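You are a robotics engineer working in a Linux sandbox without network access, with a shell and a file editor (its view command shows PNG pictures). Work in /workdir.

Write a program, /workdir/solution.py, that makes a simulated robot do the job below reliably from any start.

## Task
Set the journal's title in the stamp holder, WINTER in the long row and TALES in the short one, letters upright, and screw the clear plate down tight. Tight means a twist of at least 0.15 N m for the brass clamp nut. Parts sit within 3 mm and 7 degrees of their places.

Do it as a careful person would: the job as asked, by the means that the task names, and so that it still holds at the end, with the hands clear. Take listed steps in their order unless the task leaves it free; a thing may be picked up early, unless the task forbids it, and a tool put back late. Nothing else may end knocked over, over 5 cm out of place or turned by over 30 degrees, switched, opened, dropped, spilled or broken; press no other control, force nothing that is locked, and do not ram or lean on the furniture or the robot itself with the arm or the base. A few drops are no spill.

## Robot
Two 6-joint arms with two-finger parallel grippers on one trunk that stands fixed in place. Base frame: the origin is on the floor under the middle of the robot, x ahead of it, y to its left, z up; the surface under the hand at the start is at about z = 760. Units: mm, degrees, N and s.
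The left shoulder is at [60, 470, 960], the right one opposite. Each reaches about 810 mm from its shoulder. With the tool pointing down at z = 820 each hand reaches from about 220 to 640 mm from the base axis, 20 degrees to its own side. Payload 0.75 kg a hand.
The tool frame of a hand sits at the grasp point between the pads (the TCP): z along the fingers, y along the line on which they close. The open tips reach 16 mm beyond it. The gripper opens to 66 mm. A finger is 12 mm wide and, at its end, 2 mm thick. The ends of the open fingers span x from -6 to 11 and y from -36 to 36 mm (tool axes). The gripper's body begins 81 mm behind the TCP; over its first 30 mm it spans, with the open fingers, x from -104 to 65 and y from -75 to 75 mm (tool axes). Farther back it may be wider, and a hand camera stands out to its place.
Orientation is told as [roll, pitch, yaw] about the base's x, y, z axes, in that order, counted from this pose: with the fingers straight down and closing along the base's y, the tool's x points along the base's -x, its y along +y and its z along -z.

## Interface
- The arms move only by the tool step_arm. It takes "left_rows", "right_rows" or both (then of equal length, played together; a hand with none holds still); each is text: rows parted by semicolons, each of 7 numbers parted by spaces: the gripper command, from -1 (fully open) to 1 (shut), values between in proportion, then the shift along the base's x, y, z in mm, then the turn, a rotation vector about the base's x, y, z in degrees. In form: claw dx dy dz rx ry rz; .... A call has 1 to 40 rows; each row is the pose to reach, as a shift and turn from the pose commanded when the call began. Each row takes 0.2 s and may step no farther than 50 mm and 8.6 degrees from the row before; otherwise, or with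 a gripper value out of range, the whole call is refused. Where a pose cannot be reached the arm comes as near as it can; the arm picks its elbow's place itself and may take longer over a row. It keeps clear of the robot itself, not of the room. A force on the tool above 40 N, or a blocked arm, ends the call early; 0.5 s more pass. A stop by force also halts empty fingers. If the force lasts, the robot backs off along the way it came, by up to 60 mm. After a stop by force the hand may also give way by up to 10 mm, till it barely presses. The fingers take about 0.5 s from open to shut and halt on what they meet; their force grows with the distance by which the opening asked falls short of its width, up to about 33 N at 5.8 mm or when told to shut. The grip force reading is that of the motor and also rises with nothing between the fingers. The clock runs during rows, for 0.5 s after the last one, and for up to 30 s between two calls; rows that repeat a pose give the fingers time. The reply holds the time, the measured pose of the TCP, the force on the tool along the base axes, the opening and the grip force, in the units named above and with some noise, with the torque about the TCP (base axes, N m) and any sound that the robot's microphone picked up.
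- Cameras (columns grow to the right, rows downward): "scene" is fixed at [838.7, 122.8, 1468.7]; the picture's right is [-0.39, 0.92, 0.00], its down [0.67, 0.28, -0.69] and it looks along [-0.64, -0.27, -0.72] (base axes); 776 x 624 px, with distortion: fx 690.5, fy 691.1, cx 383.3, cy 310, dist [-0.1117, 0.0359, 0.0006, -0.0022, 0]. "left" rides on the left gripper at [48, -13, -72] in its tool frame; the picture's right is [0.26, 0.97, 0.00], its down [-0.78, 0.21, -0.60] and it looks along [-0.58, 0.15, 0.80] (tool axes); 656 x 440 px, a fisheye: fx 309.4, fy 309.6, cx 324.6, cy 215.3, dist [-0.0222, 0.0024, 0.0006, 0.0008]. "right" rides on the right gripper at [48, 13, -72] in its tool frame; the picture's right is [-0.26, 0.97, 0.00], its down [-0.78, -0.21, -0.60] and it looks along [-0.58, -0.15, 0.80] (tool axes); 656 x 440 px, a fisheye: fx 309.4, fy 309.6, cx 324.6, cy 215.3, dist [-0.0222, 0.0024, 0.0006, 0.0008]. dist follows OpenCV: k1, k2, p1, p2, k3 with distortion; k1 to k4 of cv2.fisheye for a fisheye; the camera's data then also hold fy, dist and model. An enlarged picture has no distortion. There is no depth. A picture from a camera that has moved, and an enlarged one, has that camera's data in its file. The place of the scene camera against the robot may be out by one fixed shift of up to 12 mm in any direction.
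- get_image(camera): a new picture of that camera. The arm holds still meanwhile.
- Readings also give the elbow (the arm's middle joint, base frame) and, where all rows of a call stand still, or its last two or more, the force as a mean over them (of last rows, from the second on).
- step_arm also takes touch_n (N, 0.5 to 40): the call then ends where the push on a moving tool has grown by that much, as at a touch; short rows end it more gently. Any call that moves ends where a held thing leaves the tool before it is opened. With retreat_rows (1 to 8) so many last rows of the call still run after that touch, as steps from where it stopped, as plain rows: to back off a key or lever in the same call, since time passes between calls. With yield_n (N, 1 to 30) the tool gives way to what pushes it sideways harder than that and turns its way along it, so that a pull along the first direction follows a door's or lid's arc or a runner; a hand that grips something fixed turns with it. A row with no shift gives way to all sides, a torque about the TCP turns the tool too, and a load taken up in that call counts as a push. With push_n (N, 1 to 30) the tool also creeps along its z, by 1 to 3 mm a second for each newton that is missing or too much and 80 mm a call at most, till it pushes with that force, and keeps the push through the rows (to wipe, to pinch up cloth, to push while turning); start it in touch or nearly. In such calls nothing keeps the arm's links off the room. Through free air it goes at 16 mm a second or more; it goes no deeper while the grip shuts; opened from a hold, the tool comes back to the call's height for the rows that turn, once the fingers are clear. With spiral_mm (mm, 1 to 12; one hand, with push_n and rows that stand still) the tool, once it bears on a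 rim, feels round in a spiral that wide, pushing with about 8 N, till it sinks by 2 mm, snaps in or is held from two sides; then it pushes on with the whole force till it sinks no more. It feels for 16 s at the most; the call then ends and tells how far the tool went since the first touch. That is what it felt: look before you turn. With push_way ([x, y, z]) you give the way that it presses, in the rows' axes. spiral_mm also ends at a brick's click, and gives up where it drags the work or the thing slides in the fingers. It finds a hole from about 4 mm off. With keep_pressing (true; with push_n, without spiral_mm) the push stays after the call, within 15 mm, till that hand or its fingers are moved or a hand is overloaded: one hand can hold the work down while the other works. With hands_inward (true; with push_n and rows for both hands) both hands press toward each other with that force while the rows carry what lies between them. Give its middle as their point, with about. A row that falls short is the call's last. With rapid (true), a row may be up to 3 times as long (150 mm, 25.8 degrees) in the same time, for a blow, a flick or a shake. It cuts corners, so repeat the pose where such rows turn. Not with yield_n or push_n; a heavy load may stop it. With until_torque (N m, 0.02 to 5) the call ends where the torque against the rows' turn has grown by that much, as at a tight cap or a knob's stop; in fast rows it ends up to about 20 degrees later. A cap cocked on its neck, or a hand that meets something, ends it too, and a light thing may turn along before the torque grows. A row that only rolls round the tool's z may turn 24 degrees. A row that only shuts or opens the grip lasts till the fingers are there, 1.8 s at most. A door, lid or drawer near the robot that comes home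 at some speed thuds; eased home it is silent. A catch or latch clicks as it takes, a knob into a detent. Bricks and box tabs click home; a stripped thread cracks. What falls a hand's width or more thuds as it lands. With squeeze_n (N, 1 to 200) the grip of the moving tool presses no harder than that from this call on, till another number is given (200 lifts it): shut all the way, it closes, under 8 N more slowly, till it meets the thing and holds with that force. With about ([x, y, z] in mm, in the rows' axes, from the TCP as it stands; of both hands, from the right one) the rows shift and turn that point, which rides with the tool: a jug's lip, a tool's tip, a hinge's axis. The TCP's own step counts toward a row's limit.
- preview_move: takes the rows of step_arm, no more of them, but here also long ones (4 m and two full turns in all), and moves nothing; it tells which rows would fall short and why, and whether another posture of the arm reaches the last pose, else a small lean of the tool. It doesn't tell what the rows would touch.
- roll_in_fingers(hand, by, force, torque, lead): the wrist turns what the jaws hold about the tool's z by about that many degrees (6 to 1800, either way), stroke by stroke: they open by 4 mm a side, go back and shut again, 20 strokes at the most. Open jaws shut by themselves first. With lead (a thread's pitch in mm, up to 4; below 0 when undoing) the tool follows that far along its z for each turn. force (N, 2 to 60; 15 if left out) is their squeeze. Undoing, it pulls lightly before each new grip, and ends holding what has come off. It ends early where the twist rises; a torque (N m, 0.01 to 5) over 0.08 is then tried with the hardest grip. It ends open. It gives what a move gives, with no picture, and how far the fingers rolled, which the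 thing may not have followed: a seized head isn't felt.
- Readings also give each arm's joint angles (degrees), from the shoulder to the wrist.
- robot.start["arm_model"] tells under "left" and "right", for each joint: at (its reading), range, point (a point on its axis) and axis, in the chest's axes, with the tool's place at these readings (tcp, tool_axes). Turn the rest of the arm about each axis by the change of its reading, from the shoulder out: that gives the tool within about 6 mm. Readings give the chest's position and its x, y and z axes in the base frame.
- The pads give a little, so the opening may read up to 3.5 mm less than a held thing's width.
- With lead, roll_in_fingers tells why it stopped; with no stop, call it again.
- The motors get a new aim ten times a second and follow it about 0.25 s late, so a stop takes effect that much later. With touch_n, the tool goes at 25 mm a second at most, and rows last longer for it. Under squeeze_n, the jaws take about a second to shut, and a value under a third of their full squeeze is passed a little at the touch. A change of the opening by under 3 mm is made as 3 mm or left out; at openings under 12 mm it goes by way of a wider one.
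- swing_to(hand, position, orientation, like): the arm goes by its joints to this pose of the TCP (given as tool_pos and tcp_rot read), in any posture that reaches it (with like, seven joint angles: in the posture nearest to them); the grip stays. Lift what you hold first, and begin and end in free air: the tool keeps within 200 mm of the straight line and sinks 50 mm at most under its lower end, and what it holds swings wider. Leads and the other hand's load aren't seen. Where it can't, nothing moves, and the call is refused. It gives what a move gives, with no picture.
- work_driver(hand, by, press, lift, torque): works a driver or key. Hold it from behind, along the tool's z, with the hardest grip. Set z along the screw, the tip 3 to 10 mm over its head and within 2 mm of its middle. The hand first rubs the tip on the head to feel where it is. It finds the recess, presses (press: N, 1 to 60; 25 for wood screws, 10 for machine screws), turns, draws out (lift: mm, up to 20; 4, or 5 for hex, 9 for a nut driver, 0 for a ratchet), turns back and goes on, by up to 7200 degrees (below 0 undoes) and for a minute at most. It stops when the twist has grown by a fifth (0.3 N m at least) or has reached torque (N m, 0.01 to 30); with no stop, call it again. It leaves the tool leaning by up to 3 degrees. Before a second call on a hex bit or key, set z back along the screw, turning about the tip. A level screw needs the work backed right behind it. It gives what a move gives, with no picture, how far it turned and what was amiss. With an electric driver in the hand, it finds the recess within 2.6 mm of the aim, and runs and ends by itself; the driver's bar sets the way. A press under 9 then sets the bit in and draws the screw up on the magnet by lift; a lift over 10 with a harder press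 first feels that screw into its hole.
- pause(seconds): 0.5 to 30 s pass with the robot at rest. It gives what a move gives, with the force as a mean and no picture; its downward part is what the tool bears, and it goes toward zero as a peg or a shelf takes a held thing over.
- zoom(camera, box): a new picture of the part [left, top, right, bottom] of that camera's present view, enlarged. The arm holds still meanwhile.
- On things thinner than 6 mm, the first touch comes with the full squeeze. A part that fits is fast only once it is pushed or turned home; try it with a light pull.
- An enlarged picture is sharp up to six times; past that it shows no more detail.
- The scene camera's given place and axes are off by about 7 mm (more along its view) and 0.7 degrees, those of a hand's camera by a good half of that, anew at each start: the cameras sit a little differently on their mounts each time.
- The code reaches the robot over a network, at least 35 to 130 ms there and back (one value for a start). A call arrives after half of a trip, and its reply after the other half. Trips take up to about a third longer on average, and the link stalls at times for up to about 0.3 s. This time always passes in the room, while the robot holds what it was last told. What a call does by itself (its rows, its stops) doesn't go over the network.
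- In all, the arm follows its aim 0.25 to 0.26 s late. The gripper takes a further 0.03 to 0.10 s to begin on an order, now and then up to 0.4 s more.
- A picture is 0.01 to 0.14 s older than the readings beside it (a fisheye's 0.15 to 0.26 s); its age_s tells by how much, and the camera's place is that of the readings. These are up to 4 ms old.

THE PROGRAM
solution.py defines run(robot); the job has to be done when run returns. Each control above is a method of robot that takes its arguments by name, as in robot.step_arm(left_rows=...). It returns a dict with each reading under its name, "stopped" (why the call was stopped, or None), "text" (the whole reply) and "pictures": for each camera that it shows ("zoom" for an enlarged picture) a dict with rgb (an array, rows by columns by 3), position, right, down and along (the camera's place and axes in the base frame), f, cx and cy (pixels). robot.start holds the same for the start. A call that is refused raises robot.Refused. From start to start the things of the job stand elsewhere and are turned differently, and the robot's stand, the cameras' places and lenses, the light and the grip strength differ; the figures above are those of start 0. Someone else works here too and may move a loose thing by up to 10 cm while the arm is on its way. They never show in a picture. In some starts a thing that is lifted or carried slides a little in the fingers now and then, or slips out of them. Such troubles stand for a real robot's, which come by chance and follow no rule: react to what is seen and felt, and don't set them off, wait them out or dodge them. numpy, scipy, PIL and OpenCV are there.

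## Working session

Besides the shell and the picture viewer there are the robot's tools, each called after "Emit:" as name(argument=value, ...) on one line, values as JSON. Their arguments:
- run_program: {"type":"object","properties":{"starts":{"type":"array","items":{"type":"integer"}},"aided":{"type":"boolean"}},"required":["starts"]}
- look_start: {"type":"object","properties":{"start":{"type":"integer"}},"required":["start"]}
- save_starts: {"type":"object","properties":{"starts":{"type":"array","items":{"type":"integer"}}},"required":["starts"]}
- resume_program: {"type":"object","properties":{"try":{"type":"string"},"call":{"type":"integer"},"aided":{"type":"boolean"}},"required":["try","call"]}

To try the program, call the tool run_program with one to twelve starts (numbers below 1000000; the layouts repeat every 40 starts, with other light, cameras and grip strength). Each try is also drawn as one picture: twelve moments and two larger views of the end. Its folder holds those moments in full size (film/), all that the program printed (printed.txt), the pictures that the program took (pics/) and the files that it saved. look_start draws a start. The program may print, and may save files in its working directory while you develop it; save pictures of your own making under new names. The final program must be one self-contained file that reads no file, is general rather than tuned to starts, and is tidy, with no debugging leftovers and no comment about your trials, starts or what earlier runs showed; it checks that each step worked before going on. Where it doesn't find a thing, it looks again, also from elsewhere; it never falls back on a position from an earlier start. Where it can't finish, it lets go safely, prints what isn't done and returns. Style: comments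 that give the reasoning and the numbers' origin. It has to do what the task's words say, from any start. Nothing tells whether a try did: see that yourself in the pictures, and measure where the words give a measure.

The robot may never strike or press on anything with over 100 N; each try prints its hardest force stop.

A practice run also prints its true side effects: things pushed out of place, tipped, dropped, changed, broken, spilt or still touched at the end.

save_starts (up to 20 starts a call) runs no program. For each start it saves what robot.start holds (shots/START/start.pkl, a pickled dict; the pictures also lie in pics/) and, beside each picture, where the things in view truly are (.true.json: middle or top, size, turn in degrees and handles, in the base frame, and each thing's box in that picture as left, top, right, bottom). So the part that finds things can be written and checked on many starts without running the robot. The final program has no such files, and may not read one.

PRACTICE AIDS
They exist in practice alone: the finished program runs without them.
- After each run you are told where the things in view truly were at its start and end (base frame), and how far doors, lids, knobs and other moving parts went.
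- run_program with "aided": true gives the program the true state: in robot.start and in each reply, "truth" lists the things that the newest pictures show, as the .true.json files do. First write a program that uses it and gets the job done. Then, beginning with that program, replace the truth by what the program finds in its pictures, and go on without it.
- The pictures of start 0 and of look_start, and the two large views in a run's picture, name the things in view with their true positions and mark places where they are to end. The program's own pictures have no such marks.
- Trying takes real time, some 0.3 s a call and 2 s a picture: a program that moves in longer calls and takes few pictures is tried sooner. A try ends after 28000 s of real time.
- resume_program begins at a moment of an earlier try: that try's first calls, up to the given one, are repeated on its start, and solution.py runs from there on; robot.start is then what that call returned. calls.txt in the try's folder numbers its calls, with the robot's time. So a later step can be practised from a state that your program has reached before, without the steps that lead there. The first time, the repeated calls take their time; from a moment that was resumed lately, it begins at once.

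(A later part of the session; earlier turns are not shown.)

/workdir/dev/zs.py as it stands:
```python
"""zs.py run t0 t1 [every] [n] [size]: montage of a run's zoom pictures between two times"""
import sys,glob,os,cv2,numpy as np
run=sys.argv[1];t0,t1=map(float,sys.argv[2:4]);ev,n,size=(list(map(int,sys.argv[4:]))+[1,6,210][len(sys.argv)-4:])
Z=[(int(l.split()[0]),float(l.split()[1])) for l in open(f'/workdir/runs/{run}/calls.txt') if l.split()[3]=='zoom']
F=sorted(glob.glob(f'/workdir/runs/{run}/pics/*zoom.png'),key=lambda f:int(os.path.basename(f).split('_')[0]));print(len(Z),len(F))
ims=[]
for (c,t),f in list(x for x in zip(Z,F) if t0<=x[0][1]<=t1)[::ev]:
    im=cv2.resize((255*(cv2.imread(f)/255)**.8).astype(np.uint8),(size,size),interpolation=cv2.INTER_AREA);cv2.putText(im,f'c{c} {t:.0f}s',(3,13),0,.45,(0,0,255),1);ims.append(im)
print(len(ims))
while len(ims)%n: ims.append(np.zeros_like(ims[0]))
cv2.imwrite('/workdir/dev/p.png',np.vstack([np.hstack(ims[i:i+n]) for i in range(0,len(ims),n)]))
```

Emit:
run_program(starts=[701,704,708,711,713,717,721,724,727,730,734,737])

```text
start 701: the program ran to its end; ended at 2202 s after 1144 calls; force stops 0; side effects: none; picture: runs/056_start701/film.png
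truly, at the start (base frame, mm): letter a stamp middle [416.0, 53.0, 787.0], turned -90.0 degrees; letter e stamp middle [416.0, -15.0, 787.0], turned -90.0 degrees; letter e stamp middle [482.0, -45.0, 781.0], turned 0.0 degrees; letter i stamp middle [370.0, 53.0, 787.0], turned -90.0 degrees; letter l stamp middle [370.0, 19.0, 787.0], turned -90.0 degrees; letter n stamp middle [370.0, -15.0, 787.0], turned -90.0 degrees; letter r stamp middle [324.0, 53.0, 787.0], turned -90.0 degrees; letter s stamp middle [324.0, 19.0, 787.0], turned -90.0 degrees; letter t stamp middle [471.0, 46.0, 767.0], turned 81.0 degrees; letter t stamp middle [446.0, -12.0, 781.0], turned 15.0 degrees; letter w stamp middle [274.0, -11.0, 767.0], turned -28.0 degrees; clear clamp plate middle [374.0, -482.0, 779.0], turned -84.0 degrees; brass clamp nut middle [446.0, -441.0, 767.0], turned -68.0 degrees; brass clamp nut middle [316.0, -555.0, 775.0], turned 35.0 degrees; letter o stamp middle [370.0, -49.0, 787.0], turned -90.0 degrees; letter d stamp middle [416.0, 19.0, 787.0], turned -90.0 degrees
truly, at the end (base frame, mm): letter a stamp middle [423.0, -222.0, 789.0], turned -90.0 degrees; letter e stamp middle [422.0, -256.0, 789.0], turned -91.0 degrees; letter e stamp middle [458.0, -265.0, 789.0], turned -91.0 degrees; letter i stamp middle [459.0, -214.0, 789.0], turned -91.0 degrees; letter l stamp middle [422.0, -238.0, 789.0], turned -91.0 degrees; letter n stamp middle [459.0, -231.0, 789.0], turned -91.0 degrees; letter r stamp middle [458.0, -282.0, 789.0], turned -91.0 degrees; letter s stamp middle [422.0, -273.0, 789.0], turned -91.0 degrees; letter t stamp middle [423.0, -204.0, 789.0], turned -91.0 degrees; letter t stamp middle [458.0, -248.0, 789.0], turned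 -91.0 degrees; letter w stamp middle [459.0, -197.0, 789.0], turned -91.0 degrees; clear clamp plate middle [440.0, -239.0, 813.0], turned 89.0 degrees; brass clamp nut middle [442.0, -163.0, 822.0], turned 140.0 degrees; brass clamp nut middle [439.0, -315.0, 823.0], turned -18.0 degrees; small parts board middle [346.0, -485.0, 768.0], turned -84.0 degrees; stamp holder middle [441.0, -239.0, 793.0], turned -91.0 degrees
truly, parts that move: journal cover turns from 0 (shut) to 192 (open) degrees: -0 at the start, -0 to -0 on the way, -0 at the end; front leaf of the bethlehem card turns from 0 (shut) to 180 (open) degrees: -0 at the start, -0 to -0 on the way, -0 at the end; flap of the cream envelope turns from 0 (shut) to 180 (open) degrees: 0.3 at the start, 0.3 to 0.3 on the way, 0.3 at the end; front leaf of the blue best-wishes card turns from 0 (shut) to 180 (open) degrees: -0 at the start, -0 to -0 on the way, -0 at the end; front leaf of the birthday card turns from 0 (shut) to 180 (open) degrees: -0 at the start, -0 to -0 on the way, -0 at the end
The title is set, and clamped with 0.24 and 0.22 N m.

start 704: the program ran to its end; ended at 2470 s after 1267 calls; force stops 0; side effects: none; picture: runs/056_start704/film.png
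truly, at the start (base frame, mm): letter a stamp middle [445.0, 149.0, 781.0], turned 99.0 degrees; letter e stamp middle [473.0, 80.0, 781.0], turned 155.0 degrees; letter e stamp middle [416.0, 51.0, 787.0], turned -90.0 degrees; letter i stamp middle [370.0, 153.0, 787.0], turned -90.0 degrees; letter l stamp middle [370.0, 119.0, 787.0], turned -90.0 degrees; letter n stamp middle [370.0, 85.0, 787.0], turned -90.0 degrees; letter r stamp middle [324.0, 153.0, 787.0], turned -90.0 degrees; letter s stamp middle [324.0, 119.0, 787.0], turned -90.0 degrees; letter t stamp middle [324.0, 85.0, 787.0], turned -90.0 degrees; letter t stamp middle [324.0, 51.0, 787.0], turned -90.0 degrees; letter w stamp middle [306.0, -40.0, 767.0], turned 78.0 degrees; clear clamp plate middle [388.0, -375.0, 779.0], turned -90.0 degrees; brass clamp nut middle [308.0, -333.0, 775.0], turned 141.0 degrees; brass clamp nut middle [316.0, -432.0, 775.0], turned -5.0 degrees; stamp holder middle [440.0, -140.0, 793.0], turned -90.0 degrees; letter p stamp middle [370.0, 17.0, 787.0], turned -90.0 degrees
truly, at the end (base frame, mm): letter a stamp middle [421.0, -124.0, 789.0], turned -90.0 degrees; letter e stamp middle [421.0, -159.0, 789.0], turned -90.0 degrees; letter e stamp middle [458.0, -166.0, 789.0], turned -90.0 degrees; letter i stamp middle [457.0, -115.0, 789.0], turned -90.0 degrees; letter l stamp middle [421.0, -141.0, 789.0], turned -90.0 degrees; letter n stamp middle [457.0, -132.0, 789.0], turned -90.0 degrees; letter r stamp middle [458.0, -184.0, 789.0], turned -89.0 degrees; letter s stamp middle [422.0, -175.0, 789.0], turned -89.0 degrees; letter t stamp middle [457.0, -149.0, 789.0], turned -90.0 degrees; letter t stamp middle [421.0, -107.0, 789.0],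 turned -90.0 degrees; letter w stamp middle [457.0, -98.0, 789.0], turned -90.0 degrees; clear clamp plate middle [439.0, -140.0, 813.0], turned 90.0 degrees; brass clamp nut middle [440.0, -217.0, 823.0], turned 95.0 degrees; brass clamp nut middle [439.0, -65.0, 822.0], turned -177.0 degrees; small parts board middle [360.0, -375.0, 768.0], turned -90.0 degrees; pink journaling card middle [512.0, 495.0, 760.0], turned -93.0 degrees
truly, parts that move: journal cover turns from 0 (shut) to 192 (open) degrees: -0 at the start, -0 to -0 on the way, -0 at the end; third journal page turns from 0 (shut) to 178 (open) degrees: -0 at the start, -0 to -0 on the way, -0 at the end; front leaf of the bethlehem card turns from 0 (shut) to 180 (open) degrees: -0 at the start, -0 to -0 on the way, -0 at the end; flap of the cream envelope turns from 0 (shut) to 180 (open) degrees: 0.3 at the start, 0.3 to 0.3 on the way, 0.3 at the end; front leaf of the blue best-wishes card turns from 0 (shut) to 180 (open) degrees: -0 at the start, -0 to -0 on the way, -0 at the end; front leaf of the birthday card turns from 0 (shut) to 180 (open) degrees: -0 at the start, -0 to -0 on the way, -0 at the end
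The title is set, and clamped with 0.27 and 0.26 N m.

start 708: the program ran to its end; ended at 3285 s after 1557 calls; force stops 0; side effects: none; picture: runs/056_start708/film.png
truly, at the start (base frame, mm): letter a stamp middle [516.0, 153.0, 787.0], turned -90.0 degrees; letter e stamp middle [547.0, 152.0, 781.0], turned 3.0 degrees; letter e stamp middle [594.0, 59.0, 781.0], turned -58.0 degrees; letter i stamp middle [470.0, 153.0, 787.0], turned -90.0 degrees; letter l stamp middle [470.0, 119.0, 787.0], turned -90.0 degrees; letter n stamp middle [556.0, 65.0, 781.0], turned 66.0 degrees; letter r stamp middle [424.0, 153.0, 787.0], turned -90.0 degrees; letter s stamp middle [424.0, 119.0, 787.0], turned -90.0 degrees; letter t stamp middle [424.0, 85.0, 787.0], turned -90.0 degrees; letter t stamp middle [424.0, 51.0, 787.0], turned -90.0 degrees; letter w stamp middle [424.0, 17.0, 787.0], turned -90.0 degrees; clear clamp plate middle [472.0, -368.0, 779.0], turned -90.0 degrees; brass clamp nut middle [404.0, -451.0, 775.0], turned 137.0 degrees; brass clamp nut middle [547.0, -408.0, 767.0], turned 116.0 degrees; letter p stamp middle [470.0, 17.0, 787.0], turned -90.0 degrees; letter o stamp middle [470.0, 51.0, 787.0], turned -90.0 degrees
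truly, at the end (base frame, mm): letter a stamp middle [492.0, -140.0, 789.0], turned -72.0 degrees; letter e stamp middle [503.0, -173.0, 789.0], turned -71.0 degrees; letter e stamp middle [540.0, -170.0, 789.0], turned -72.0 degrees; letter i stamp middle [523.0, -121.0, 789.0], turned -72.0 degrees; letter l stamp middle [498.0, -157.0, 789.0], turned -72.0 degrees; letter n stamp middle [528.0, -137.0, 789.0], turned -71.0 degrees; letter r stamp middle [545.0, -186.0, 789.0], turned -72.0 degrees; letter s stamp middle [508.0, -189.0, 789.0], turned -72.0 degrees; letter t stamp middle [534.0, -154.0, 789.0], turned -71.0 degrees; letter t stamp middle [487.0, -125.0, 789.0], turned -72.0 degrees; letter w stamp middle [518.0, -105.0, 789.0], turned -72.0 degrees; clear clamp plate middle [515.0, -150.0, 813.0], turned 108.0 degrees; brass clamp nut middle [463.0, -306.0, 780.0], turned 177.0 degrees; brass clamp nut middle [547.0, -408.0, 767.0], turned 116.0 degrees; small parts board middle [444.0, -368.0, 768.0], turned -90.0 degrees; stamp holder middle [514.0, -151.0, 793.0], turned -72.0 degrees
truly, parts that move: journal cover turns from 0 (shut) to 192 (open) degrees: -0 at the start, -0 to -0 on the way, -0 at the end
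Trouble: the right arm did not get there: stopped in row 6 (right hand): the held thing left the tool; the commanded pose is now the measured one.
Trouble: the right arm did not get there: stopped in row 18 (right hand): the held thing left the tool; the commanded pose is now the measured one.
Trouble: a nut is not where it should be.
Trouble: a nut is not where it should be.
Trouble: a nut is not where it should be.
Trouble: a nut is not where it should be.
Not done: screwing the plate down tight.

start 711: the program ran to its end; ended at 1773 s after 938 calls; force stops 0; side effects: none; picture: runs/056_start711/film.png
truly, at the start (base frame, mm): letter a stamp middle [464.0, 1.0, 781.0], turned -177.0 degrees; letter e stamp middle [410.0, -6.0, 787.0], turned -88.0 degrees; letter e stamp middle [411.0, -40.0, 787.0], turned -88.0 degrees; letter i stamp middle [362.0, 60.0, 787.0], turned -88.0 degrees; letter l stamp middle [363.0, 26.0, 787.0], turned -88.0 degrees; letter n stamp middle [364.0, -8.0, 787.0], turned -88.0 degrees; letter r stamp middle [499.0, -18.0, 781.0], turned 55.0 degrees; letter s stamp middle [317.0, 25.0, 787.0], turned -88.0 degrees; letter t stamp middle [318.0, -9.0, 787.0], turned -88.0 degrees; letter t stamp middle [319.0, -43.0, 787.0], turned -88.0 degrees; letter w stamp middle [321.0, -77.0, 787.0], turned -88.0 degrees; clear clamp plate middle [394.0, -476.0, 779.0], turned -93.0 degrees; brass clamp nut middle [330.0, -438.0, 775.0], turned -93.0 degrees; brass clamp nut middle [315.0, -520.0, 775.0], turned 137.0 degrees; letter d stamp middle [409.0, 28.0, 787.0], turned -88.0 degrees; letter o stamp middle [365.0, -42.0, 787.0], turned -88.0 degrees
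truly, at the end (base frame, mm): letter a stamp middle [421.0, -223.0, 789.0], turned -90.0 degrees; letter e stamp middle [421.0, -257.0, 789.0], turned -90.0 degrees; letter e stamp middle [457.0, -266.0, 789.0], turned -90.0 degrees; letter i stamp middle [457.0, -214.0, 789.0], turned -90.0 degrees; letter l stamp middle [422.0, -240.0, 789.0], turned -90.0 degrees; letter n stamp middle [457.0, -232.0, 789.0], turned -90.0 degrees; letter r stamp middle [458.0, -283.0, 789.0], turned -90.0 degrees; letter s stamp middle [421.0, -275.0, 789.0], turned -90.0 degrees; letter t stamp middle [421.0, -206.0, 789.0], turned -90.0 degrees; letter t stamp middle [457.0, -249.0, 789.0], turned -90.0 degrees; letter w stamp middle [457.0, -197.0, 789.0], turned -90.0 degrees; clear clamp plate middle [439.0, -241.0, 813.0], turned 90.0 degrees; brass clamp nut middle [439.0, -316.0, 823.0], turned -80.0 degrees; brass clamp nut middle [439.0, -164.0, 823.0], turned 97.0 degrees; small parts board middle [366.0, -475.0, 768.0], turned -93.0 degrees; stamp holder middle [439.0, -240.0, 793.0], turned -90.0 degrees
truly, parts that move: journal cover turns from 0 (shut) to 192 (open) degrees: -0 at the start, -0 to -0 on the way, -0 at the end; third journal page turns from 0 (shut) to 178 (open) degrees: -0 at the start, -0 to -0 on the way, -0 at the end; front leaf of the bethlehem card turns from 0 (shut) to 180 (open) degrees: -0 at the start, -0 to -0 on the way, -0 at the end
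The title is set, and clamped with 0.23 and 0.19 N m.

start 713: the program ran to its end; ended at 2608 s after 1391 calls; force stops 0; side effects: none; picture: runs/056_start713/film.png
truly, at the start (base frame, mm): letter a stamp middle [416.0, 203.0, 787.0], turned -90.0 degrees; letter e stamp middle [469.0, 132.0, 781.0], turned -101.0 degrees; letter e stamp middle [461.0, 105.0, 781.0], turned 92.0 degrees; letter i stamp middle [370.0, 203.0, 787.0], turned -90.0 degrees; letter l stamp middle [446.0, 211.0, 781.0], turned 71.0 degrees; letter n stamp middle [370.0, 135.0, 787.0], turned -90.0 degrees; letter r stamp middle [324.0, 203.0, 787.0], turned -90.0 degrees; letter s stamp middle [324.0, 169.0, 787.0], turned -90.0 degrees; letter t stamp middle [500.0, 114.0, 781.0], turned -40.0 degrees; letter t stamp middle [324.0, 101.0, 787.0], turned -90.0 degrees; letter w stamp middle [349.0, -19.0, 781.0], turned -24.0 degrees; clear clamp plate middle [393.0, -320.0, 779.0], turned -88.0 degrees; brass clamp nut middle [474.0, -328.0, 767.0], turned -157.0 degrees; brass clamp nut middle [309.0, -307.0, 775.0], turned -31.0 degrees; stamp holder middle [440.0, -90.0, 793.0], turned -90.0 degrees; letter p stamp middle [370.0, 67.0, 787.0], turned -90.0 degrees
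truly, at the end (base frame, mm): letter a stamp middle [408.0, -80.0, 789.0], turned -82.0 degrees; letter e stamp middle [449.0, -118.0, 789.0], turned -82.0 degrees; letter e stamp middle [412.0, -114.0, 789.0], turned -82.0 degrees; letter i stamp middle [442.0, -67.0, 789.0], turned -82.0 degrees; letter l stamp middle [410.0, -97.0, 789.0], turned -82.0 degrees; letter n stamp middle [445.0, -84.0, 789.0], turned -82.0 degrees; letter r stamp middle [451.0, -135.0, 789.0], turned -82.0 degrees; letter s stamp middle [414.0, -132.0, 789.0], turned -82.0 degrees; letter t stamp middle [405.0, -63.0, 789.0], turned -83.0 degrees; letter t stamp middle [447.0, -101.0, 789.0], turned -82.0 degrees; letter w stamp middle [440.0, -50.0, 789.0], turned -83.0 degrees; clear clamp plate middle [427.0, -94.0, 813.0], turned 97.0 degrees; brass clamp nut middle [418.0, -20.0, 822.0], turned 21.0 degrees; brass clamp nut middle [438.0, -170.0, 824.0], turned -100.0 degrees; small parts board middle [365.0, -321.0, 768.0], turned -88.0 degrees; letter d stamp middle [416.0, 169.0, 787.0], turned -90.0 degrees
truly, parts that move: journal cover turns from 0 (shut) to 192 (open) degrees: -0 at the start, -0 to -0 on the way, -0 at the end; front leaf of the bethlehem card turns from 0 (shut) to 180 (open) degrees: -0 at the start, -0 to -0 on the way, -0 at the end; front leaf of the blue best-wishes card turns from 0 (shut) to 180 (open) degrees: -0 at the start, -0 to -0 on the way, -0 at the end
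The title is set, and clamped with 0.27 and 0.31 N m.

start 717: the program ran to its end; ended at 2268 s after 1188 calls; force stops 0; side effects: none; picture: runs/056_start717/film.png
truly, at the start (base frame, mm): letter a stamp middle [416.0, 153.0, 787.0], turned -90.0 degrees; letter e stamp middle [482.0, 74.0, 781.0], turned -75.0 degrees; letter e stamp middle [416.0, 51.0, 787.0], turned -90.0 degrees; letter i stamp middle [370.0, 153.0, 787.0], turned -90.0 degrees; letter l stamp middle [370.0, 119.0, 787.0], turned -90.0 degrees; letter n stamp middle [370.0, 85.0, 787.0], turned -90.0 degrees; letter r stamp middle [324.0, 153.0, 787.0], turned -90.0 degrees; letter s stamp middle [324.0, 119.0, 787.0], turned -90.0 degrees; letter t stamp middle [324.0, 85.0, 787.0], turned -90.0 degrees; letter t stamp middle [324.0, 51.0, 787.0], turned -90.0 degrees; letter w stamp middle [295.0, 97.0, 781.0], turned 97.0 degrees; clear clamp plate middle [388.0, -375.0, 779.0], turned -90.0 degrees; brass clamp nut middle [322.0, -340.0, 775.0], turned -90.0 degrees; brass clamp nut middle [464.0, -341.0, 767.0], turned -126.0 degrees; stamp holder middle [440.0, -140.0, 793.0], turned -90.0 degrees; letter d stamp middle [416.0, 119.0, 787.0], turned -90.0 degrees
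truly, at the end (base frame, mm): letter a stamp middle [423.0, -123.0, 789.0], turned -91.0 degrees; letter e stamp middle [423.0, -157.0, 789.0], turned -91.0 degrees; letter e stamp middle [458.0, -166.0, 789.0], turned -91.0 degrees; letter i stamp middle [459.0, -115.0, 789.0], turned -91.0 degrees; letter l stamp middle [423.0, -140.0, 789.0], turned -91.0 degrees; letter n stamp middle [458.0, -132.0, 789.0], turned -91.0 degrees; letter r stamp middle [458.0, -183.0, 789.0], turned -91.0 degrees; letter s stamp middle [422.0, -175.0, 789.0], turned -90.0 degrees; letter t stamp middle [423.0, -106.0, 789.0], turned -91.0 degrees; letter t stamp middle [459.0, -149.0, 789.0], turned -90.0 degrees; letter w stamp middle [459.0, -98.0, 789.0], turned -91.0 degrees; clear clamp plate middle [440.0, -140.0, 813.0], turned 89.0 degrees; brass clamp nut middle [440.0, -216.0, 824.0], turned -133.0 degrees; brass clamp nut middle [442.0, -64.0, 822.0], turned 38.0 degrees; small parts board middle [360.0, -375.0, 768.0], turned -90.0 degrees; letter d stamp middle [416.0, 119.0, 787.0], turned -90.0 degrees
truly, parts that move: journal cover turns from 0 (shut) to 192 (open) degrees: -0 at the start, -0 to -0 on the way, -0 at the end; third journal page turns from 0 (shut) to 178 (open) degrees: -0 at the start, -0 to -0 on the way, -0 at the end; front leaf of the bethlehem card turns from 0 (shut) to 180 (open) degrees: -0 at the start, -0 to -0 on the way, -0 at the end; front leaf of the blue best-wishes card turns from 0 (shut) to 180 (open) degrees: -0 at the start, -0 to -0 on the way, -0 at the end; front leaf of the blue holy night card turns from 0 (shut) to 180 (open) degrees: 0.1 at the start, 0.1 to 0.1 on the way, 0.1 at the end; front leaf of the gold-bordered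 star card turns from 0 (shut) to 180 (open) degrees: -0 at the start, -0 to -0 on the way, -0 at the end; flap of the cream envelope turns from 0 (shut) to 180 (open) degrees: 0.3 at the start, 0.3 to 0.3 on the way, 0.3 at the end; front leaf of the birthday card turns from 0 (shut) to 180 (open) degrees: -0 at the start, -0 to -0 on the way, -0 at the end
Trouble: the right arm did not get there: stopped in row 3 (right hand): the held thing left the tool; the commanded pose is now the measured one.
The title is set, and clamped with 0.20 and 0.27 N m.

start 721: the program ran to its end; ended at 2259 s after 1209 calls; force stops 0; side effects: none; picture: runs/056_start721/film.png
truly, at the start (base frame, mm): letter a stamp middle [416.0, 153.0, 787.0], turned -90.0 degrees; letter e stamp middle [416.0, 85.0, 787.0], turned -90.0 degrees; letter e stamp middle [416.0, 51.0, 787.0], turned -90.0 degrees; letter i stamp middle [472.0, 56.0, 781.0], turned -136.0 degrees; letter l stamp middle [448.0, 177.0, 781.0], turned -57.0 degrees; letter n stamp middle [370.0, 85.0, 787.0], turned -90.0 degrees; letter r stamp middle [324.0, 153.0, 787.0], turned -90.0 degrees; letter s stamp middle [324.0, 119.0, 787.0], turned -90.0 degrees; letter t stamp middle [324.0, 85.0, 787.0], turned -90.0 degrees; letter t stamp middle [324.0, 51.0, 787.0], turned -90.0 degrees; letter w stamp middle [307.0, -12.0, 781.0], turned -10.0 degrees; clear clamp plate middle [377.0, -360.0, 779.0], turned -93.0 degrees; brass clamp nut middle [318.0, -355.0, 775.0], turned 68.0 degrees; brass clamp nut middle [315.0, -407.0, 775.0], turned -159.0 degrees; letter o stamp middle [370.0, 51.0, 787.0], turned -90.0 degrees; stamp holder middle [440.0, -140.0, 793.0], turned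 -90.0 degrees
truly, at the end (base frame, mm): letter a stamp middle [423.0, -122.0, 789.0], turned -92.0 degrees; letter e stamp middle [422.0, -156.0, 789.0], turned -91.0 degrees; letter e stamp middle [458.0, -165.0, 789.0], turned -91.0 degrees; letter i stamp middle [459.0, -114.0, 789.0], turned -91.0 degrees; letter l stamp middle [423.0, -139.0, 789.0], turned -91.0 degrees; letter n stamp middle [459.0, -132.0, 789.0], turned -91.0 degrees; letter r stamp middle [458.0, -183.0, 789.0], turned -91.0 degrees; letter s stamp middle [422.0, -174.0, 789.0], turned -91.0 degrees; letter t stamp middle [424.0, -105.0, 789.0], turned -91.0 degrees; letter t stamp middle [459.0, -149.0, 789.0], turned -92.0 degrees; letter w stamp middle [460.0, -97.0, 789.0], turned -91.0 degrees; clear clamp plate middle [440.0, -139.0, 813.0], turned -91.0 degrees; brass clamp nut middle [439.0, -215.0, 823.0], turned 27.0 degrees; brass clamp nut middle [443.0, -64.0, 822.0], turned 39.0 degrees; small parts board middle [349.0, -358.0, 768.0], turned -93.0 degrees; letter d stamp middle [416.0, 118.0, 787.0], turned -90.0 degrees
truly, parts that move: journal cover turns from 0 (shut) to 192 (open) degrees: -0 at the start, -0 to -0 on the way, -0 at the end; third journal page turns from 0 (shut) to 178 (open) degrees: -0 at the start, -0 to -0 on the way, -0 at the end; front leaf of the bethlehem card turns from 0 (shut) to 180 (open) degrees: -0 at the start, -0 to -0 on the way, -0 at the end; front leaf of the blue best-wishes card turns from 0 (shut) to 180 (open) degrees: -0 at the start, -0 to -0 on the way, -0 at the end; front leaf of the birthday card turns from 0 (shut) to 180 (open) degrees: -0 at the start, -0 to -0 on the way, -0 at the end
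The title is set, and clamped with 0.28 and 0.34 N m.

start 724: the program ran to its end; ended at 1788 s after 974 calls; force stops 0; side effects: none; picture: runs/056_start724/film.png
truly, at the start (base frame, mm): letter a stamp middle [416.0, 53.0, 787.0], turned -90.0 degrees; letter e stamp middle [500.0, -23.0, 781.0], turned 79.0 degrees; letter e stamp middle [416.0, -49.0, 787.0], turned -90.0 degrees; letter i stamp middle [446.0, 48.0, 781.0], turned -18.0 degrees; letter l stamp middle [370.0, 19.0, 787.0], turned -90.0 degrees; letter n stamp middle [370.0, -15.0, 787.0], turned -90.0 degrees; letter r stamp middle [324.0, 53.0, 787.0], turned -90.0 degrees; letter s stamp middle [324.0, 19.0, 787.0], turned -90.0 degrees; letter t stamp middle [324.0, -15.0, 787.0], turned -90.0 degrees; letter t stamp middle [324.0, -49.0, 787.0], turned -90.0 degrees; letter w stamp middle [324.0, -83.0, 787.0], turned -90.0 degrees; clear clamp plate middle [388.0, -475.0, 779.0], turned -90.0 degrees; brass clamp nut middle [476.0, -443.0, 767.0], turned 152.0 degrees; brass clamp nut middle [306.0, -471.0, 775.0], turned -111.0 degrees; letter o stamp middle [370.0, -49.0, 787.0], turned -90.0 degrees; letter d stamp middle [416.0, 19.0, 787.0], turned -90.0 degrees
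truly, at the end (base frame, mm): letter a stamp middle [422.0, -223.0, 789.0], turned -90.0 degrees; letter e stamp middle [422.0, -258.0, 789.0], turned -90.0 degrees; letter e stamp middle [458.0, -266.0, 789.0], turned -90.0 degrees; letter i stamp middle [458.0, -215.0, 789.0], turned -90.0 degrees; letter l stamp middle [422.0, -241.0, 789.0], turned -90.0 degrees; letter n stamp middle [458.0, -232.0, 789.0], turned -90.0 degrees; letter r stamp middle [458.0, -283.0, 789.0], turned -89.0 degrees; letter s stamp middle [423.0, -275.0, 789.0], turned -90.0 degrees; letter t stamp middle [422.0, -206.0, 789.0], turned -89.0 degrees; letter t stamp middle [459.0, -249.0, 789.0], turned -89.0 degrees; letter w stamp middle [458.0, -197.0, 789.0], turned -90.0 degrees; clear clamp plate middle [439.0, -241.0, 813.0], turned 90.0 degrees; brass clamp nut middle [440.0, -164.0, 822.0], turned -29.0 degrees; brass clamp nut middle [441.0, -316.0, 823.0], turned -143.0 degrees; small parts board middle [360.0, -475.0, 768.0], turned -90.0 degrees; stamp holder middle [440.0, -240.0, 793.0], turned -90.0 degrees
truly, parts that move: journal cover turns from 0 (shut) to 192 (open) degrees: -0 at the start, -0 to -0 on the way, -0 at the end; front leaf of the bethlehem card turns from 0 (shut) to 180 (open) degrees: -0 at the start, -0 to -0 on the way, -0 at the end
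The title is set, and clamped with 0.26 and 0.38 N m.

start 727: the program ran to its end; ended at 2231 s after 1191 calls; force stops 0; side effects: none; picture: runs/056_start727/film.png
truly, at the start (base frame, mm): letter a stamp middle [416.0, 153.0, 787.0], turned -90.0 degrees; letter e stamp middle [465.0, 119.0, 767.0], turned 180.0 degrees; letter e stamp middle [416.0, 51.0, 787.0], turned -90.0 degrees; letter i stamp middle [370.0, 153.0, 787.0], turned -90.0 degrees; letter l stamp middle [370.0, 119.0, 787.0], turned -90.0 degrees; letter n stamp middle [370.0, 85.0, 787.0], turned -90.0 degrees; letter r stamp middle [324.0, 153.0, 787.0], turned -90.0 degrees; letter s stamp middle [471.0, 54.0, 781.0], turned 67.0 degrees; letter t stamp middle [448.0, 178.0, 781.0], turned 12.0 degrees; letter t stamp middle [324.0, 51.0, 787.0], turned -90.0 degrees; letter w stamp middle [324.0, 17.0, 787.0], turned -90.0 degrees; clear clamp plate middle [374.0, -363.0, 779.0], turned -96.0 degrees; brass clamp nut middle [447.0, -400.0, 767.0], turned -168.0 degrees; brass clamp nut middle [317.0, -349.0, 775.0], turned -140.0 degrees; stamp holder middle [440.0, -140.0, 793.0], turned -90.0 degrees; letter p stamp middle [370.0, 17.0, 787.0], turned -90.0 degrees
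truly, at the end (base frame, mm): letter a stamp middle [422.0, -123.0, 789.0], turned -90.0 degrees; letter e stamp middle [422.0, -158.0, 789.0], turned -90.0 degrees; letter e stamp middle [458.0, -166.0, 789.0], turned -91.0 degrees; letter i stamp middle [458.0, -115.0, 789.0], turned -91.0 degrees; letter l stamp middle [422.0, -140.0, 789.0], turned -90.0 degrees; letter n stamp middle [458.0, -132.0, 789.0], turned -90.0 degrees; letter r stamp middle [457.0, -184.0, 789.0], turned -91.0 degrees; letter s stamp middle [422.0, -174.0, 789.0], turned -90.0 degrees; letter t stamp middle [422.0, -106.0, 789.0], turned -91.0 degrees; letter t stamp middle [458.0, -149.0, 789.0], turned -90.0 degrees; letter w stamp middle [458.0, -97.0, 789.0], turned -91.0 degrees; clear clamp plate middle [440.0, -140.0, 813.0], turned 90.0 degrees; brass clamp nut middle [441.0, -65.0, 823.0], turned 168.0 degrees; brass clamp nut middle [439.0, -217.0, 823.0], turned 177.0 degrees; small parts board middle [346.0, -360.0, 768.0], turned -96.0 degrees; stamp holder middle [440.0, -141.0, 793.0], turned -91.0 degrees
truly, parts that move: journal cover turns from 0 (shut) to 192 (open) degrees: -0 at the start, -0 to -0 on the way, -0 at the end; third journal page turns from 0 (shut) to 178 (open) degrees: -0 at the start, -0 to -0 on the way, -0 at the end; front leaf of the bethlehem card turns from 0 (shut) to 180 (open) degrees: -0 at the start, -0 to -0 on the way, -0 at the end; front leaf of the blue best-wishes card turns from 0 (shut) to 180 (open) degrees: -0 at the start, -0 to -0 on the way, -0 at the end; front leaf of the birthday card turns from 0 (shut) to 180 (open) degrees: -0 at the start, -0 to -0 on the way, -0 at the end; front leaf of the blue holy night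 card turns from 0 (shut) to 180 (open) degrees: 0.1 at the start, 0.1 to 0.1 on the way, 0.1 at the end
The title is set, and clamped with 0.26 and 0.32 N m.

start 730: the program ran to its end; ended at 2447 s after 1238 calls; force stops 0; side effects: none; picture: runs/056_start730/film.png
truly, at the start (base frame, mm): letter a stamp middle [406.0, 156.0, 787.0], turned -91.0 degrees; letter e stamp middle [405.0, 88.0, 787.0], turned -91.0 degrees; letter e stamp middle [493.0, 61.0, 781.0], turned -24.0 degrees; letter i stamp middle [360.0, 156.0, 787.0], turned -91.0 degrees; letter l stamp middle [360.0, 122.0, 787.0], turned -91.0 degrees; letter n stamp middle [450.0, 116.0, 781.0], turned 8.0 degrees; letter r stamp middle [453.0, 61.0, 767.0], turned -4.0 degrees; letter s stamp middle [314.0, 123.0, 787.0], turned -91.0 degrees; letter t stamp middle [481.0, 160.0, 781.0], turned -88.0 degrees; letter t stamp middle [313.0, 55.0, 787.0], turned -91.0 degrees; letter w stamp middle [312.0, 21.0, 787.0], turned -91.0 degrees; clear clamp plate middle [380.0, -351.0, 779.0], turned -90.0 degrees; brass clamp nut middle [309.0, -428.0, 775.0], turned 22.0 degrees; brass clamp nut middle [457.0, -386.0, 767.0], turned -23.0 degrees; letter o stamp middle [359.0, 54.0, 787.0], turned -91.0 degrees; letter d stamp middle [406.0, 122.0, 787.0], turned -91.0 degrees
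truly, at the end (base frame, mm): letter a stamp middle [423.0, -122.0, 789.0], turned -92.0 degrees; letter e stamp middle [458.0, -166.0, 789.0], turned -91.0 degrees; letter e stamp middle [422.0, -157.0, 789.0], turned -92.0 degrees; letter i stamp middle [459.0, -115.0, 789.0], turned -92.0 degrees; letter l stamp middle [423.0, -139.0, 789.0], turned -91.0 degrees; letter n stamp middle [459.0, -132.0, 789.0], turned -92.0 degrees; letter r stamp middle [458.0, -183.0, 789.0], turned -92.0 degrees; letter s stamp middle [422.0, -173.0, 789.0], turned -92.0 degrees; letter t stamp middle [424.0, -105.0, 789.0], turned -91.0 degrees; letter t stamp middle [459.0, -149.0, 789.0], turned -92.0 degrees; letter w stamp middle [460.0, -97.0, 789.0], turned -92.0 degrees; clear clamp plate middle [441.0, -139.0, 813.0], turned 88.0 degrees; brass clamp nut middle [438.0, -216.0, 823.0], turned -25.0 degrees; brass clamp nut middle [443.0, -64.0, 823.0], turned -61.0 degrees; small parts board middle [352.0, -351.0, 768.0], turned -90.0 degrees; letter d stamp middle [406.0, 122.0, 787.0], turned -91.0 degrees
truly, parts that move: journal cover turns from 0 (shut) to 192 (open) degrees: -0 at the start, -0 to -0 on the way, -0 at the end; third journal page turns from 0 (shut) to 178 (open) degrees: -0 at the start, -0 to -0 on the way, -0 at the end; front leaf of the bethlehem card turns from 0 (shut) to 180 (open) degrees: -0 at the start, -0 to -0 on the way, -0 at the end; flap of the cream envelope turns from 0 (shut) to 180 (open) degrees: 0.3 at the start, 0.3 to 0.3 on the way, 0.3 at the end; front leaf of the blue best-wishes card turns from 0 (shut) to 180 (open) degrees: -0 at the start, -0 to -0 on the way, -0 at the end; front leaf of the birthday card turns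 from 0 (shut) to 180 (open) degrees: -0 at the start, -0 to -0 on the way, -0 at the end
The title is set, and clamped with 0.27 and 0.29 N m.

start 734: the program ran to its end; ended at 1821 s after 966 calls; force stops 0; side effects: none; picture: runs/056_start734/film.png
truly, at the start (base frame, mm): letter a stamp middle [491.0, -29.0, 781.0], turned 173.0 degrees; letter e stamp middle [414.0, -9.0, 787.0], turned -90.0 degrees; letter e stamp middle [414.0, -43.0, 787.0], turned -90.0 degrees; letter i stamp middle [367.0, 24.0, 787.0], turned -95.0 degrees; letter l stamp middle [451.0, -21.0, 781.0], turned -134.0 degrees; letter n stamp middle [368.0, -9.0, 787.0], turned -90.0 degrees; letter r stamp middle [321.0, 58.0, 787.0], turned -90.0 degrees; letter s stamp middle [321.0, 24.0, 787.0], turned -90.0 degrees; letter t stamp middle [322.0, -10.0, 787.0], turned -90.0 degrees; letter t stamp middle [322.0, -44.0, 787.0], turned -90.0 degrees; letter w stamp middle [322.0, -77.0, 787.0], turned -90.0 degrees; clear clamp plate middle [392.0, -474.0, 779.0], turned -89.0 degrees; brass clamp nut middle [326.0, -440.0, 775.0], turned -89.0 degrees; brass clamp nut middle [321.0, -531.0, 775.0], turned 61.0 degrees; letter d stamp middle [413.0, 25.0, 787.0], turned -90.0 degrees; letter o stamp middle [368.0, -43.0, 787.0], turned -90.0 degrees
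truly, at the end (base frame, mm): letter a stamp middle [423.0, -224.0, 789.0], turned -91.0 degrees; letter e stamp middle [422.0, -259.0, 789.0], turned -91.0 degrees; letter e stamp middle [458.0, -267.0, 789.0], turned -91.0 degrees; letter i stamp middle [459.0, -216.0, 789.0], turned -91.0 degrees; letter l stamp middle [422.0, -241.0, 789.0], turned -91.0 degrees; letter n stamp middle [459.0, -233.0, 789.0], turned -91.0 degrees; letter r stamp middle [458.0, -284.0, 789.0], turned -91.0 degrees; letter s stamp middle [422.0, -275.0, 789.0], turned -91.0 degrees; letter t stamp middle [423.0, -206.0, 789.0], turned -91.0 degrees; letter t stamp middle [458.0, -250.0, 789.0], turned -91.0 degrees; letter w stamp middle [459.0, -199.0, 789.0], turned -91.0 degrees; clear clamp plate middle [440.0, -241.0, 813.0], turned 89.0 degrees; brass clamp nut middle [440.0, -317.0, 823.0], turned -4.0 degrees; brass clamp nut middle [441.0, -165.0, 823.0], turned -21.0 degrees; small parts board middle [365.0, -475.0, 768.0], turned -89.0 degrees; stamp holder middle [441.0, -241.0, 793.0], turned -91.0 degrees
truly, parts that move: journal cover turns from 0 (shut) to 192 (open) degrees: -0 at the start, -0 to -0 on the way, -0 at the end; third journal page turns from 0 (shut) to 178 (open) degrees: -0 at the start, -0 to -0 on the way, -0 at the end; front leaf of the bethlehem card turns from 0 (shut) to 180 (open) degrees: -0 at the start, -0 to -0 on the way, -0 at the end
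The title is set, and clamped with 0.24 and 0.38 N m.

start 737: the program ran to its end; ended at 2120 s after 1100 calls; force stops 0; side effects: none; picture: runs/056_start737/film.png
truly, at the start (base frame, mm): letter a stamp middle [404.0, 55.0, 787.0], turned -89.0 degrees; letter e stamp middle [450.0, -21.0, 781.0], turned -122.0 degrees; letter e stamp middle [447.0, 15.0, 781.0], turned 125.0 degrees; letter i stamp middle [358.0, 55.0, 787.0], turned -89.0 degrees; letter l stamp middle [447.0, 55.0, 781.0], turned 90.0 degrees; letter n stamp middle [359.0, -13.0, 787.0], turned -89.0 degrees; letter r stamp middle [312.0, 54.0, 787.0], turned -89.0 degrees; letter s stamp middle [312.0, 20.0, 787.0], turned -89.0 degrees; letter t stamp middle [313.0, -14.0, 787.0], turned -89.0 degrees; letter t stamp middle [314.0, -48.0, 787.0], turned -89.0 degrees; letter w stamp middle [314.0, -82.0, 787.0], turned -89.0 degrees; clear clamp plate middle [374.0, -478.0, 779.0], turned -87.0 degrees; brass clamp nut middle [306.0, -446.0, 775.0], turned -87.0 degrees; brass clamp nut middle [444.0, -473.0, 767.0], turned 91.0 degrees; letter d stamp middle [404.0, 21.0, 787.0], turned -89.0 degrees; letter o stamp middle [360.0, -47.0, 787.0], turned -89.0 degrees
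truly, at the end (base frame, mm): letter a stamp middle [424.0, -226.0, 789.0], turned -89.0 degrees; letter e stamp middle [460.0, -268.0, 789.0], turned -89.0 degrees; letter e stamp middle [425.0, -260.0, 789.0], turned -89.0 degrees; letter i stamp middle [460.0, -216.0, 789.0], turned -89.0 degrees; letter l stamp middle [424.0, -243.0, 789.0], turned -89.0 degrees; letter n stamp middle [460.0, -233.0, 789.0], turned -89.0 degrees; letter r stamp middle [461.0, -285.0, 789.0], turned -89.0 degrees; letter s stamp middle [425.0, -277.0, 789.0], turned -89.0 degrees; letter t stamp middle [424.0, -208.0, 789.0], turned -89.0 degrees; letter t stamp middle [461.0, -251.0, 789.0], turned -89.0 degrees; letter w stamp middle [460.0, -199.0, 789.0], turned -89.0 degrees; clear clamp plate middle [442.0, -242.0, 813.0], turned 91.0 degrees; brass clamp nut middle [443.0, -318.0, 823.0], turned -132.0 degrees; brass clamp nut middle [441.0, -166.0, 823.0], turned 80.0 degrees; small parts board middle [346.0, -479.0, 768.0], turned -87.0 degrees; stamp holder middle [442.0, -242.0, 793.0], turned -89.0 degrees
truly, parts that move: journal cover turns from 0 (shut) to 192 (open) degrees: -0 at the start, -0 to -0 on the way, -0 at the end; front leaf of the bethlehem card turns from 0 (shut) to 180 (open) degrees: -0 at the start, -0 to -0 on the way, -0 at the end
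Trouble: the right arm did not get there: stopped in row 6 (right hand): the held thing left the tool; the commanded pose is now the measured one.
The title is set, and clamped with 0.27 and 0.31 N m.
```

```bash
cd /workdir; cmp solution.py dev/solution_056.py && echo same; awk '{print $1,$2,$4}' runs/056_start708/calls.txt | tail -n 3; python3 dev/zs.py 056_start708 2985 3290 1 8 160
```

```text
same
1555 3280.9 step_arm
1556 3281.7 swing_to
1557 3284.7 step_arm
298 298
34
```

View /workdir/dev/p.png

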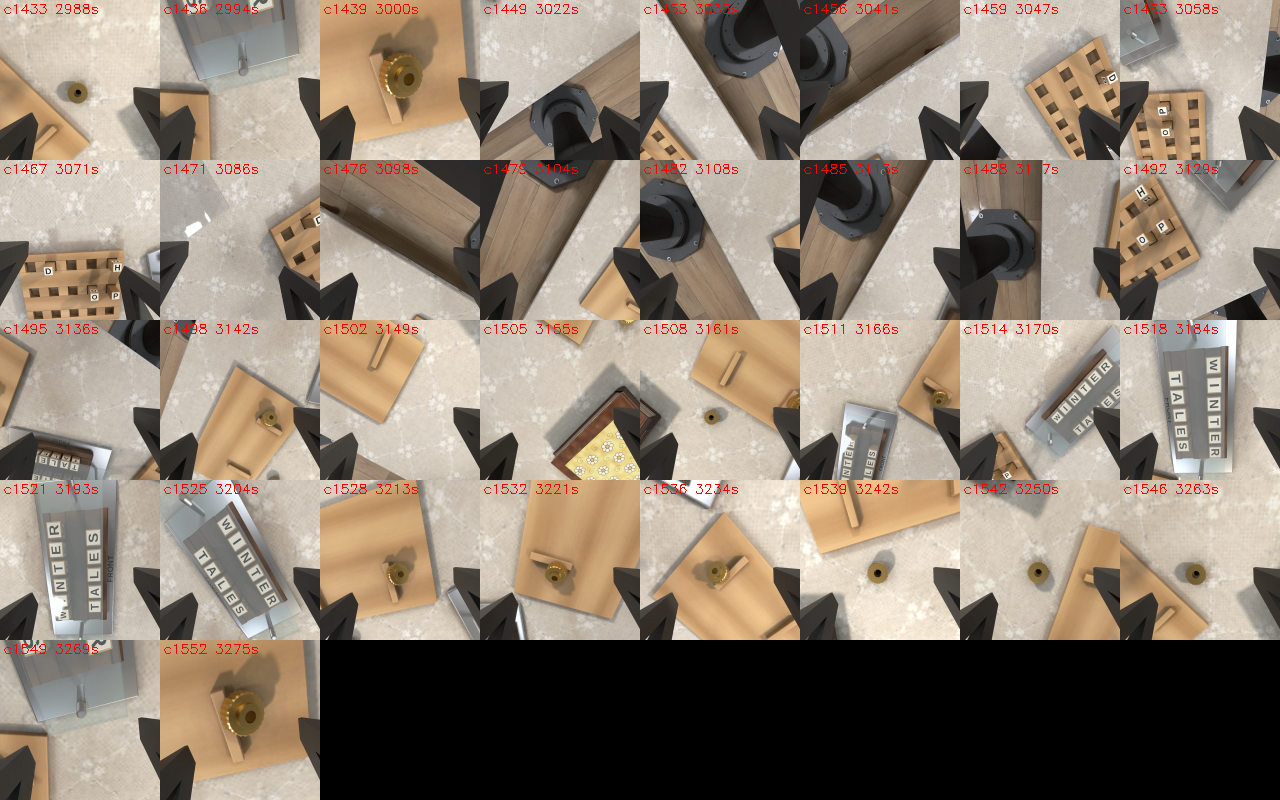

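```bash
cd /workdir; cmp solution.py dev/solution_056.py && echo same; wc -l solution.py; python3 -m py_compile solution.py && echo compiled; grep -n -i -E "open\(|truth|imwrite|\.save\(|pickle|start [0-9]|trial|debug" solution.py | head -20; ls src
```

```text
same
2112 solution.py
compiled
823:        # A nut fills most of the disc of its spread. Its size, 2.7 in truth, tells its distance.
1534:        # What seems to be higher up than a nut can lie is in truth larger than one.
a_base.py
b_view.py
c1_labels.py
c2_holder.py
c3_parts.py
d_arm.py
e_plan.py
f_job.py
```

```bash
cd /workdir; grep -n -i -E "#.*\b(run|runs|tries|tried|try|practice|earlier|seen in|observed|starts?)\b" solution.py | head -30; echo ---; grep -n "print(" solution.py | head -30; echo ---; sed -n 1,40p solution.py
```

```text
887:# Links, from robot.start["arm_model"]: the upper arm has a crank at the elbow.
1764:        # One slanting view is least sure along the row, so the last tries aim a little to either side.
1951:        # after two misses the nut is tried to each side; stirring would tip it in the fingers.
---
2103:            print(f"Trouble: {trouble}.")
2110:        print("The title is set, and clamped with {:.2f} and {:.2f} N m.".format(*job.twists.values()))
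2112:        print(f"Not done: {job.left_to_do()}.")
---
"""Set WINTER / TALES in the stamp holder and screw the clear plate down.

The arms' readings are out by several degrees, so both arms first calibrate
themselves on pictures of the table. From then on everything is measured with
the hand cameras, right before it is touched. Lengths are in mm, angles in
degrees, and a pose is a 4 x 4 matrix in the base frame.
"""
import contextlib
import copy
import functools
import itertools

import cv2
import numpy as np
from scipy.optimize import least_squares
from scipy.spatial import KDTree
from scipy.spatial.transform import Rotation

TABLE = 760.0                       # height of the table, from the task


class Trouble(Exception):
    """A step did not work out; the message says what was seen or felt."""


# ---------------------------------------------------------------- geometry

def turn(vector):
    return Rotation.from_rotvec(np.radians(vector)).as_matrix()


def turn_of(rotation):
    return np.degrees(Rotation.from_matrix(rotation).as_rotvec())


def about(axis, angle):
    """Rotation about the x (0), y (1) or z (2) axis."""
    i, j = (axis + 1) % 3, (axis + 2) % 3
    rotation = np.eye(3)
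    rotation[i, i] = rotation[j, j] = np.cos(np.radians(angle))
```

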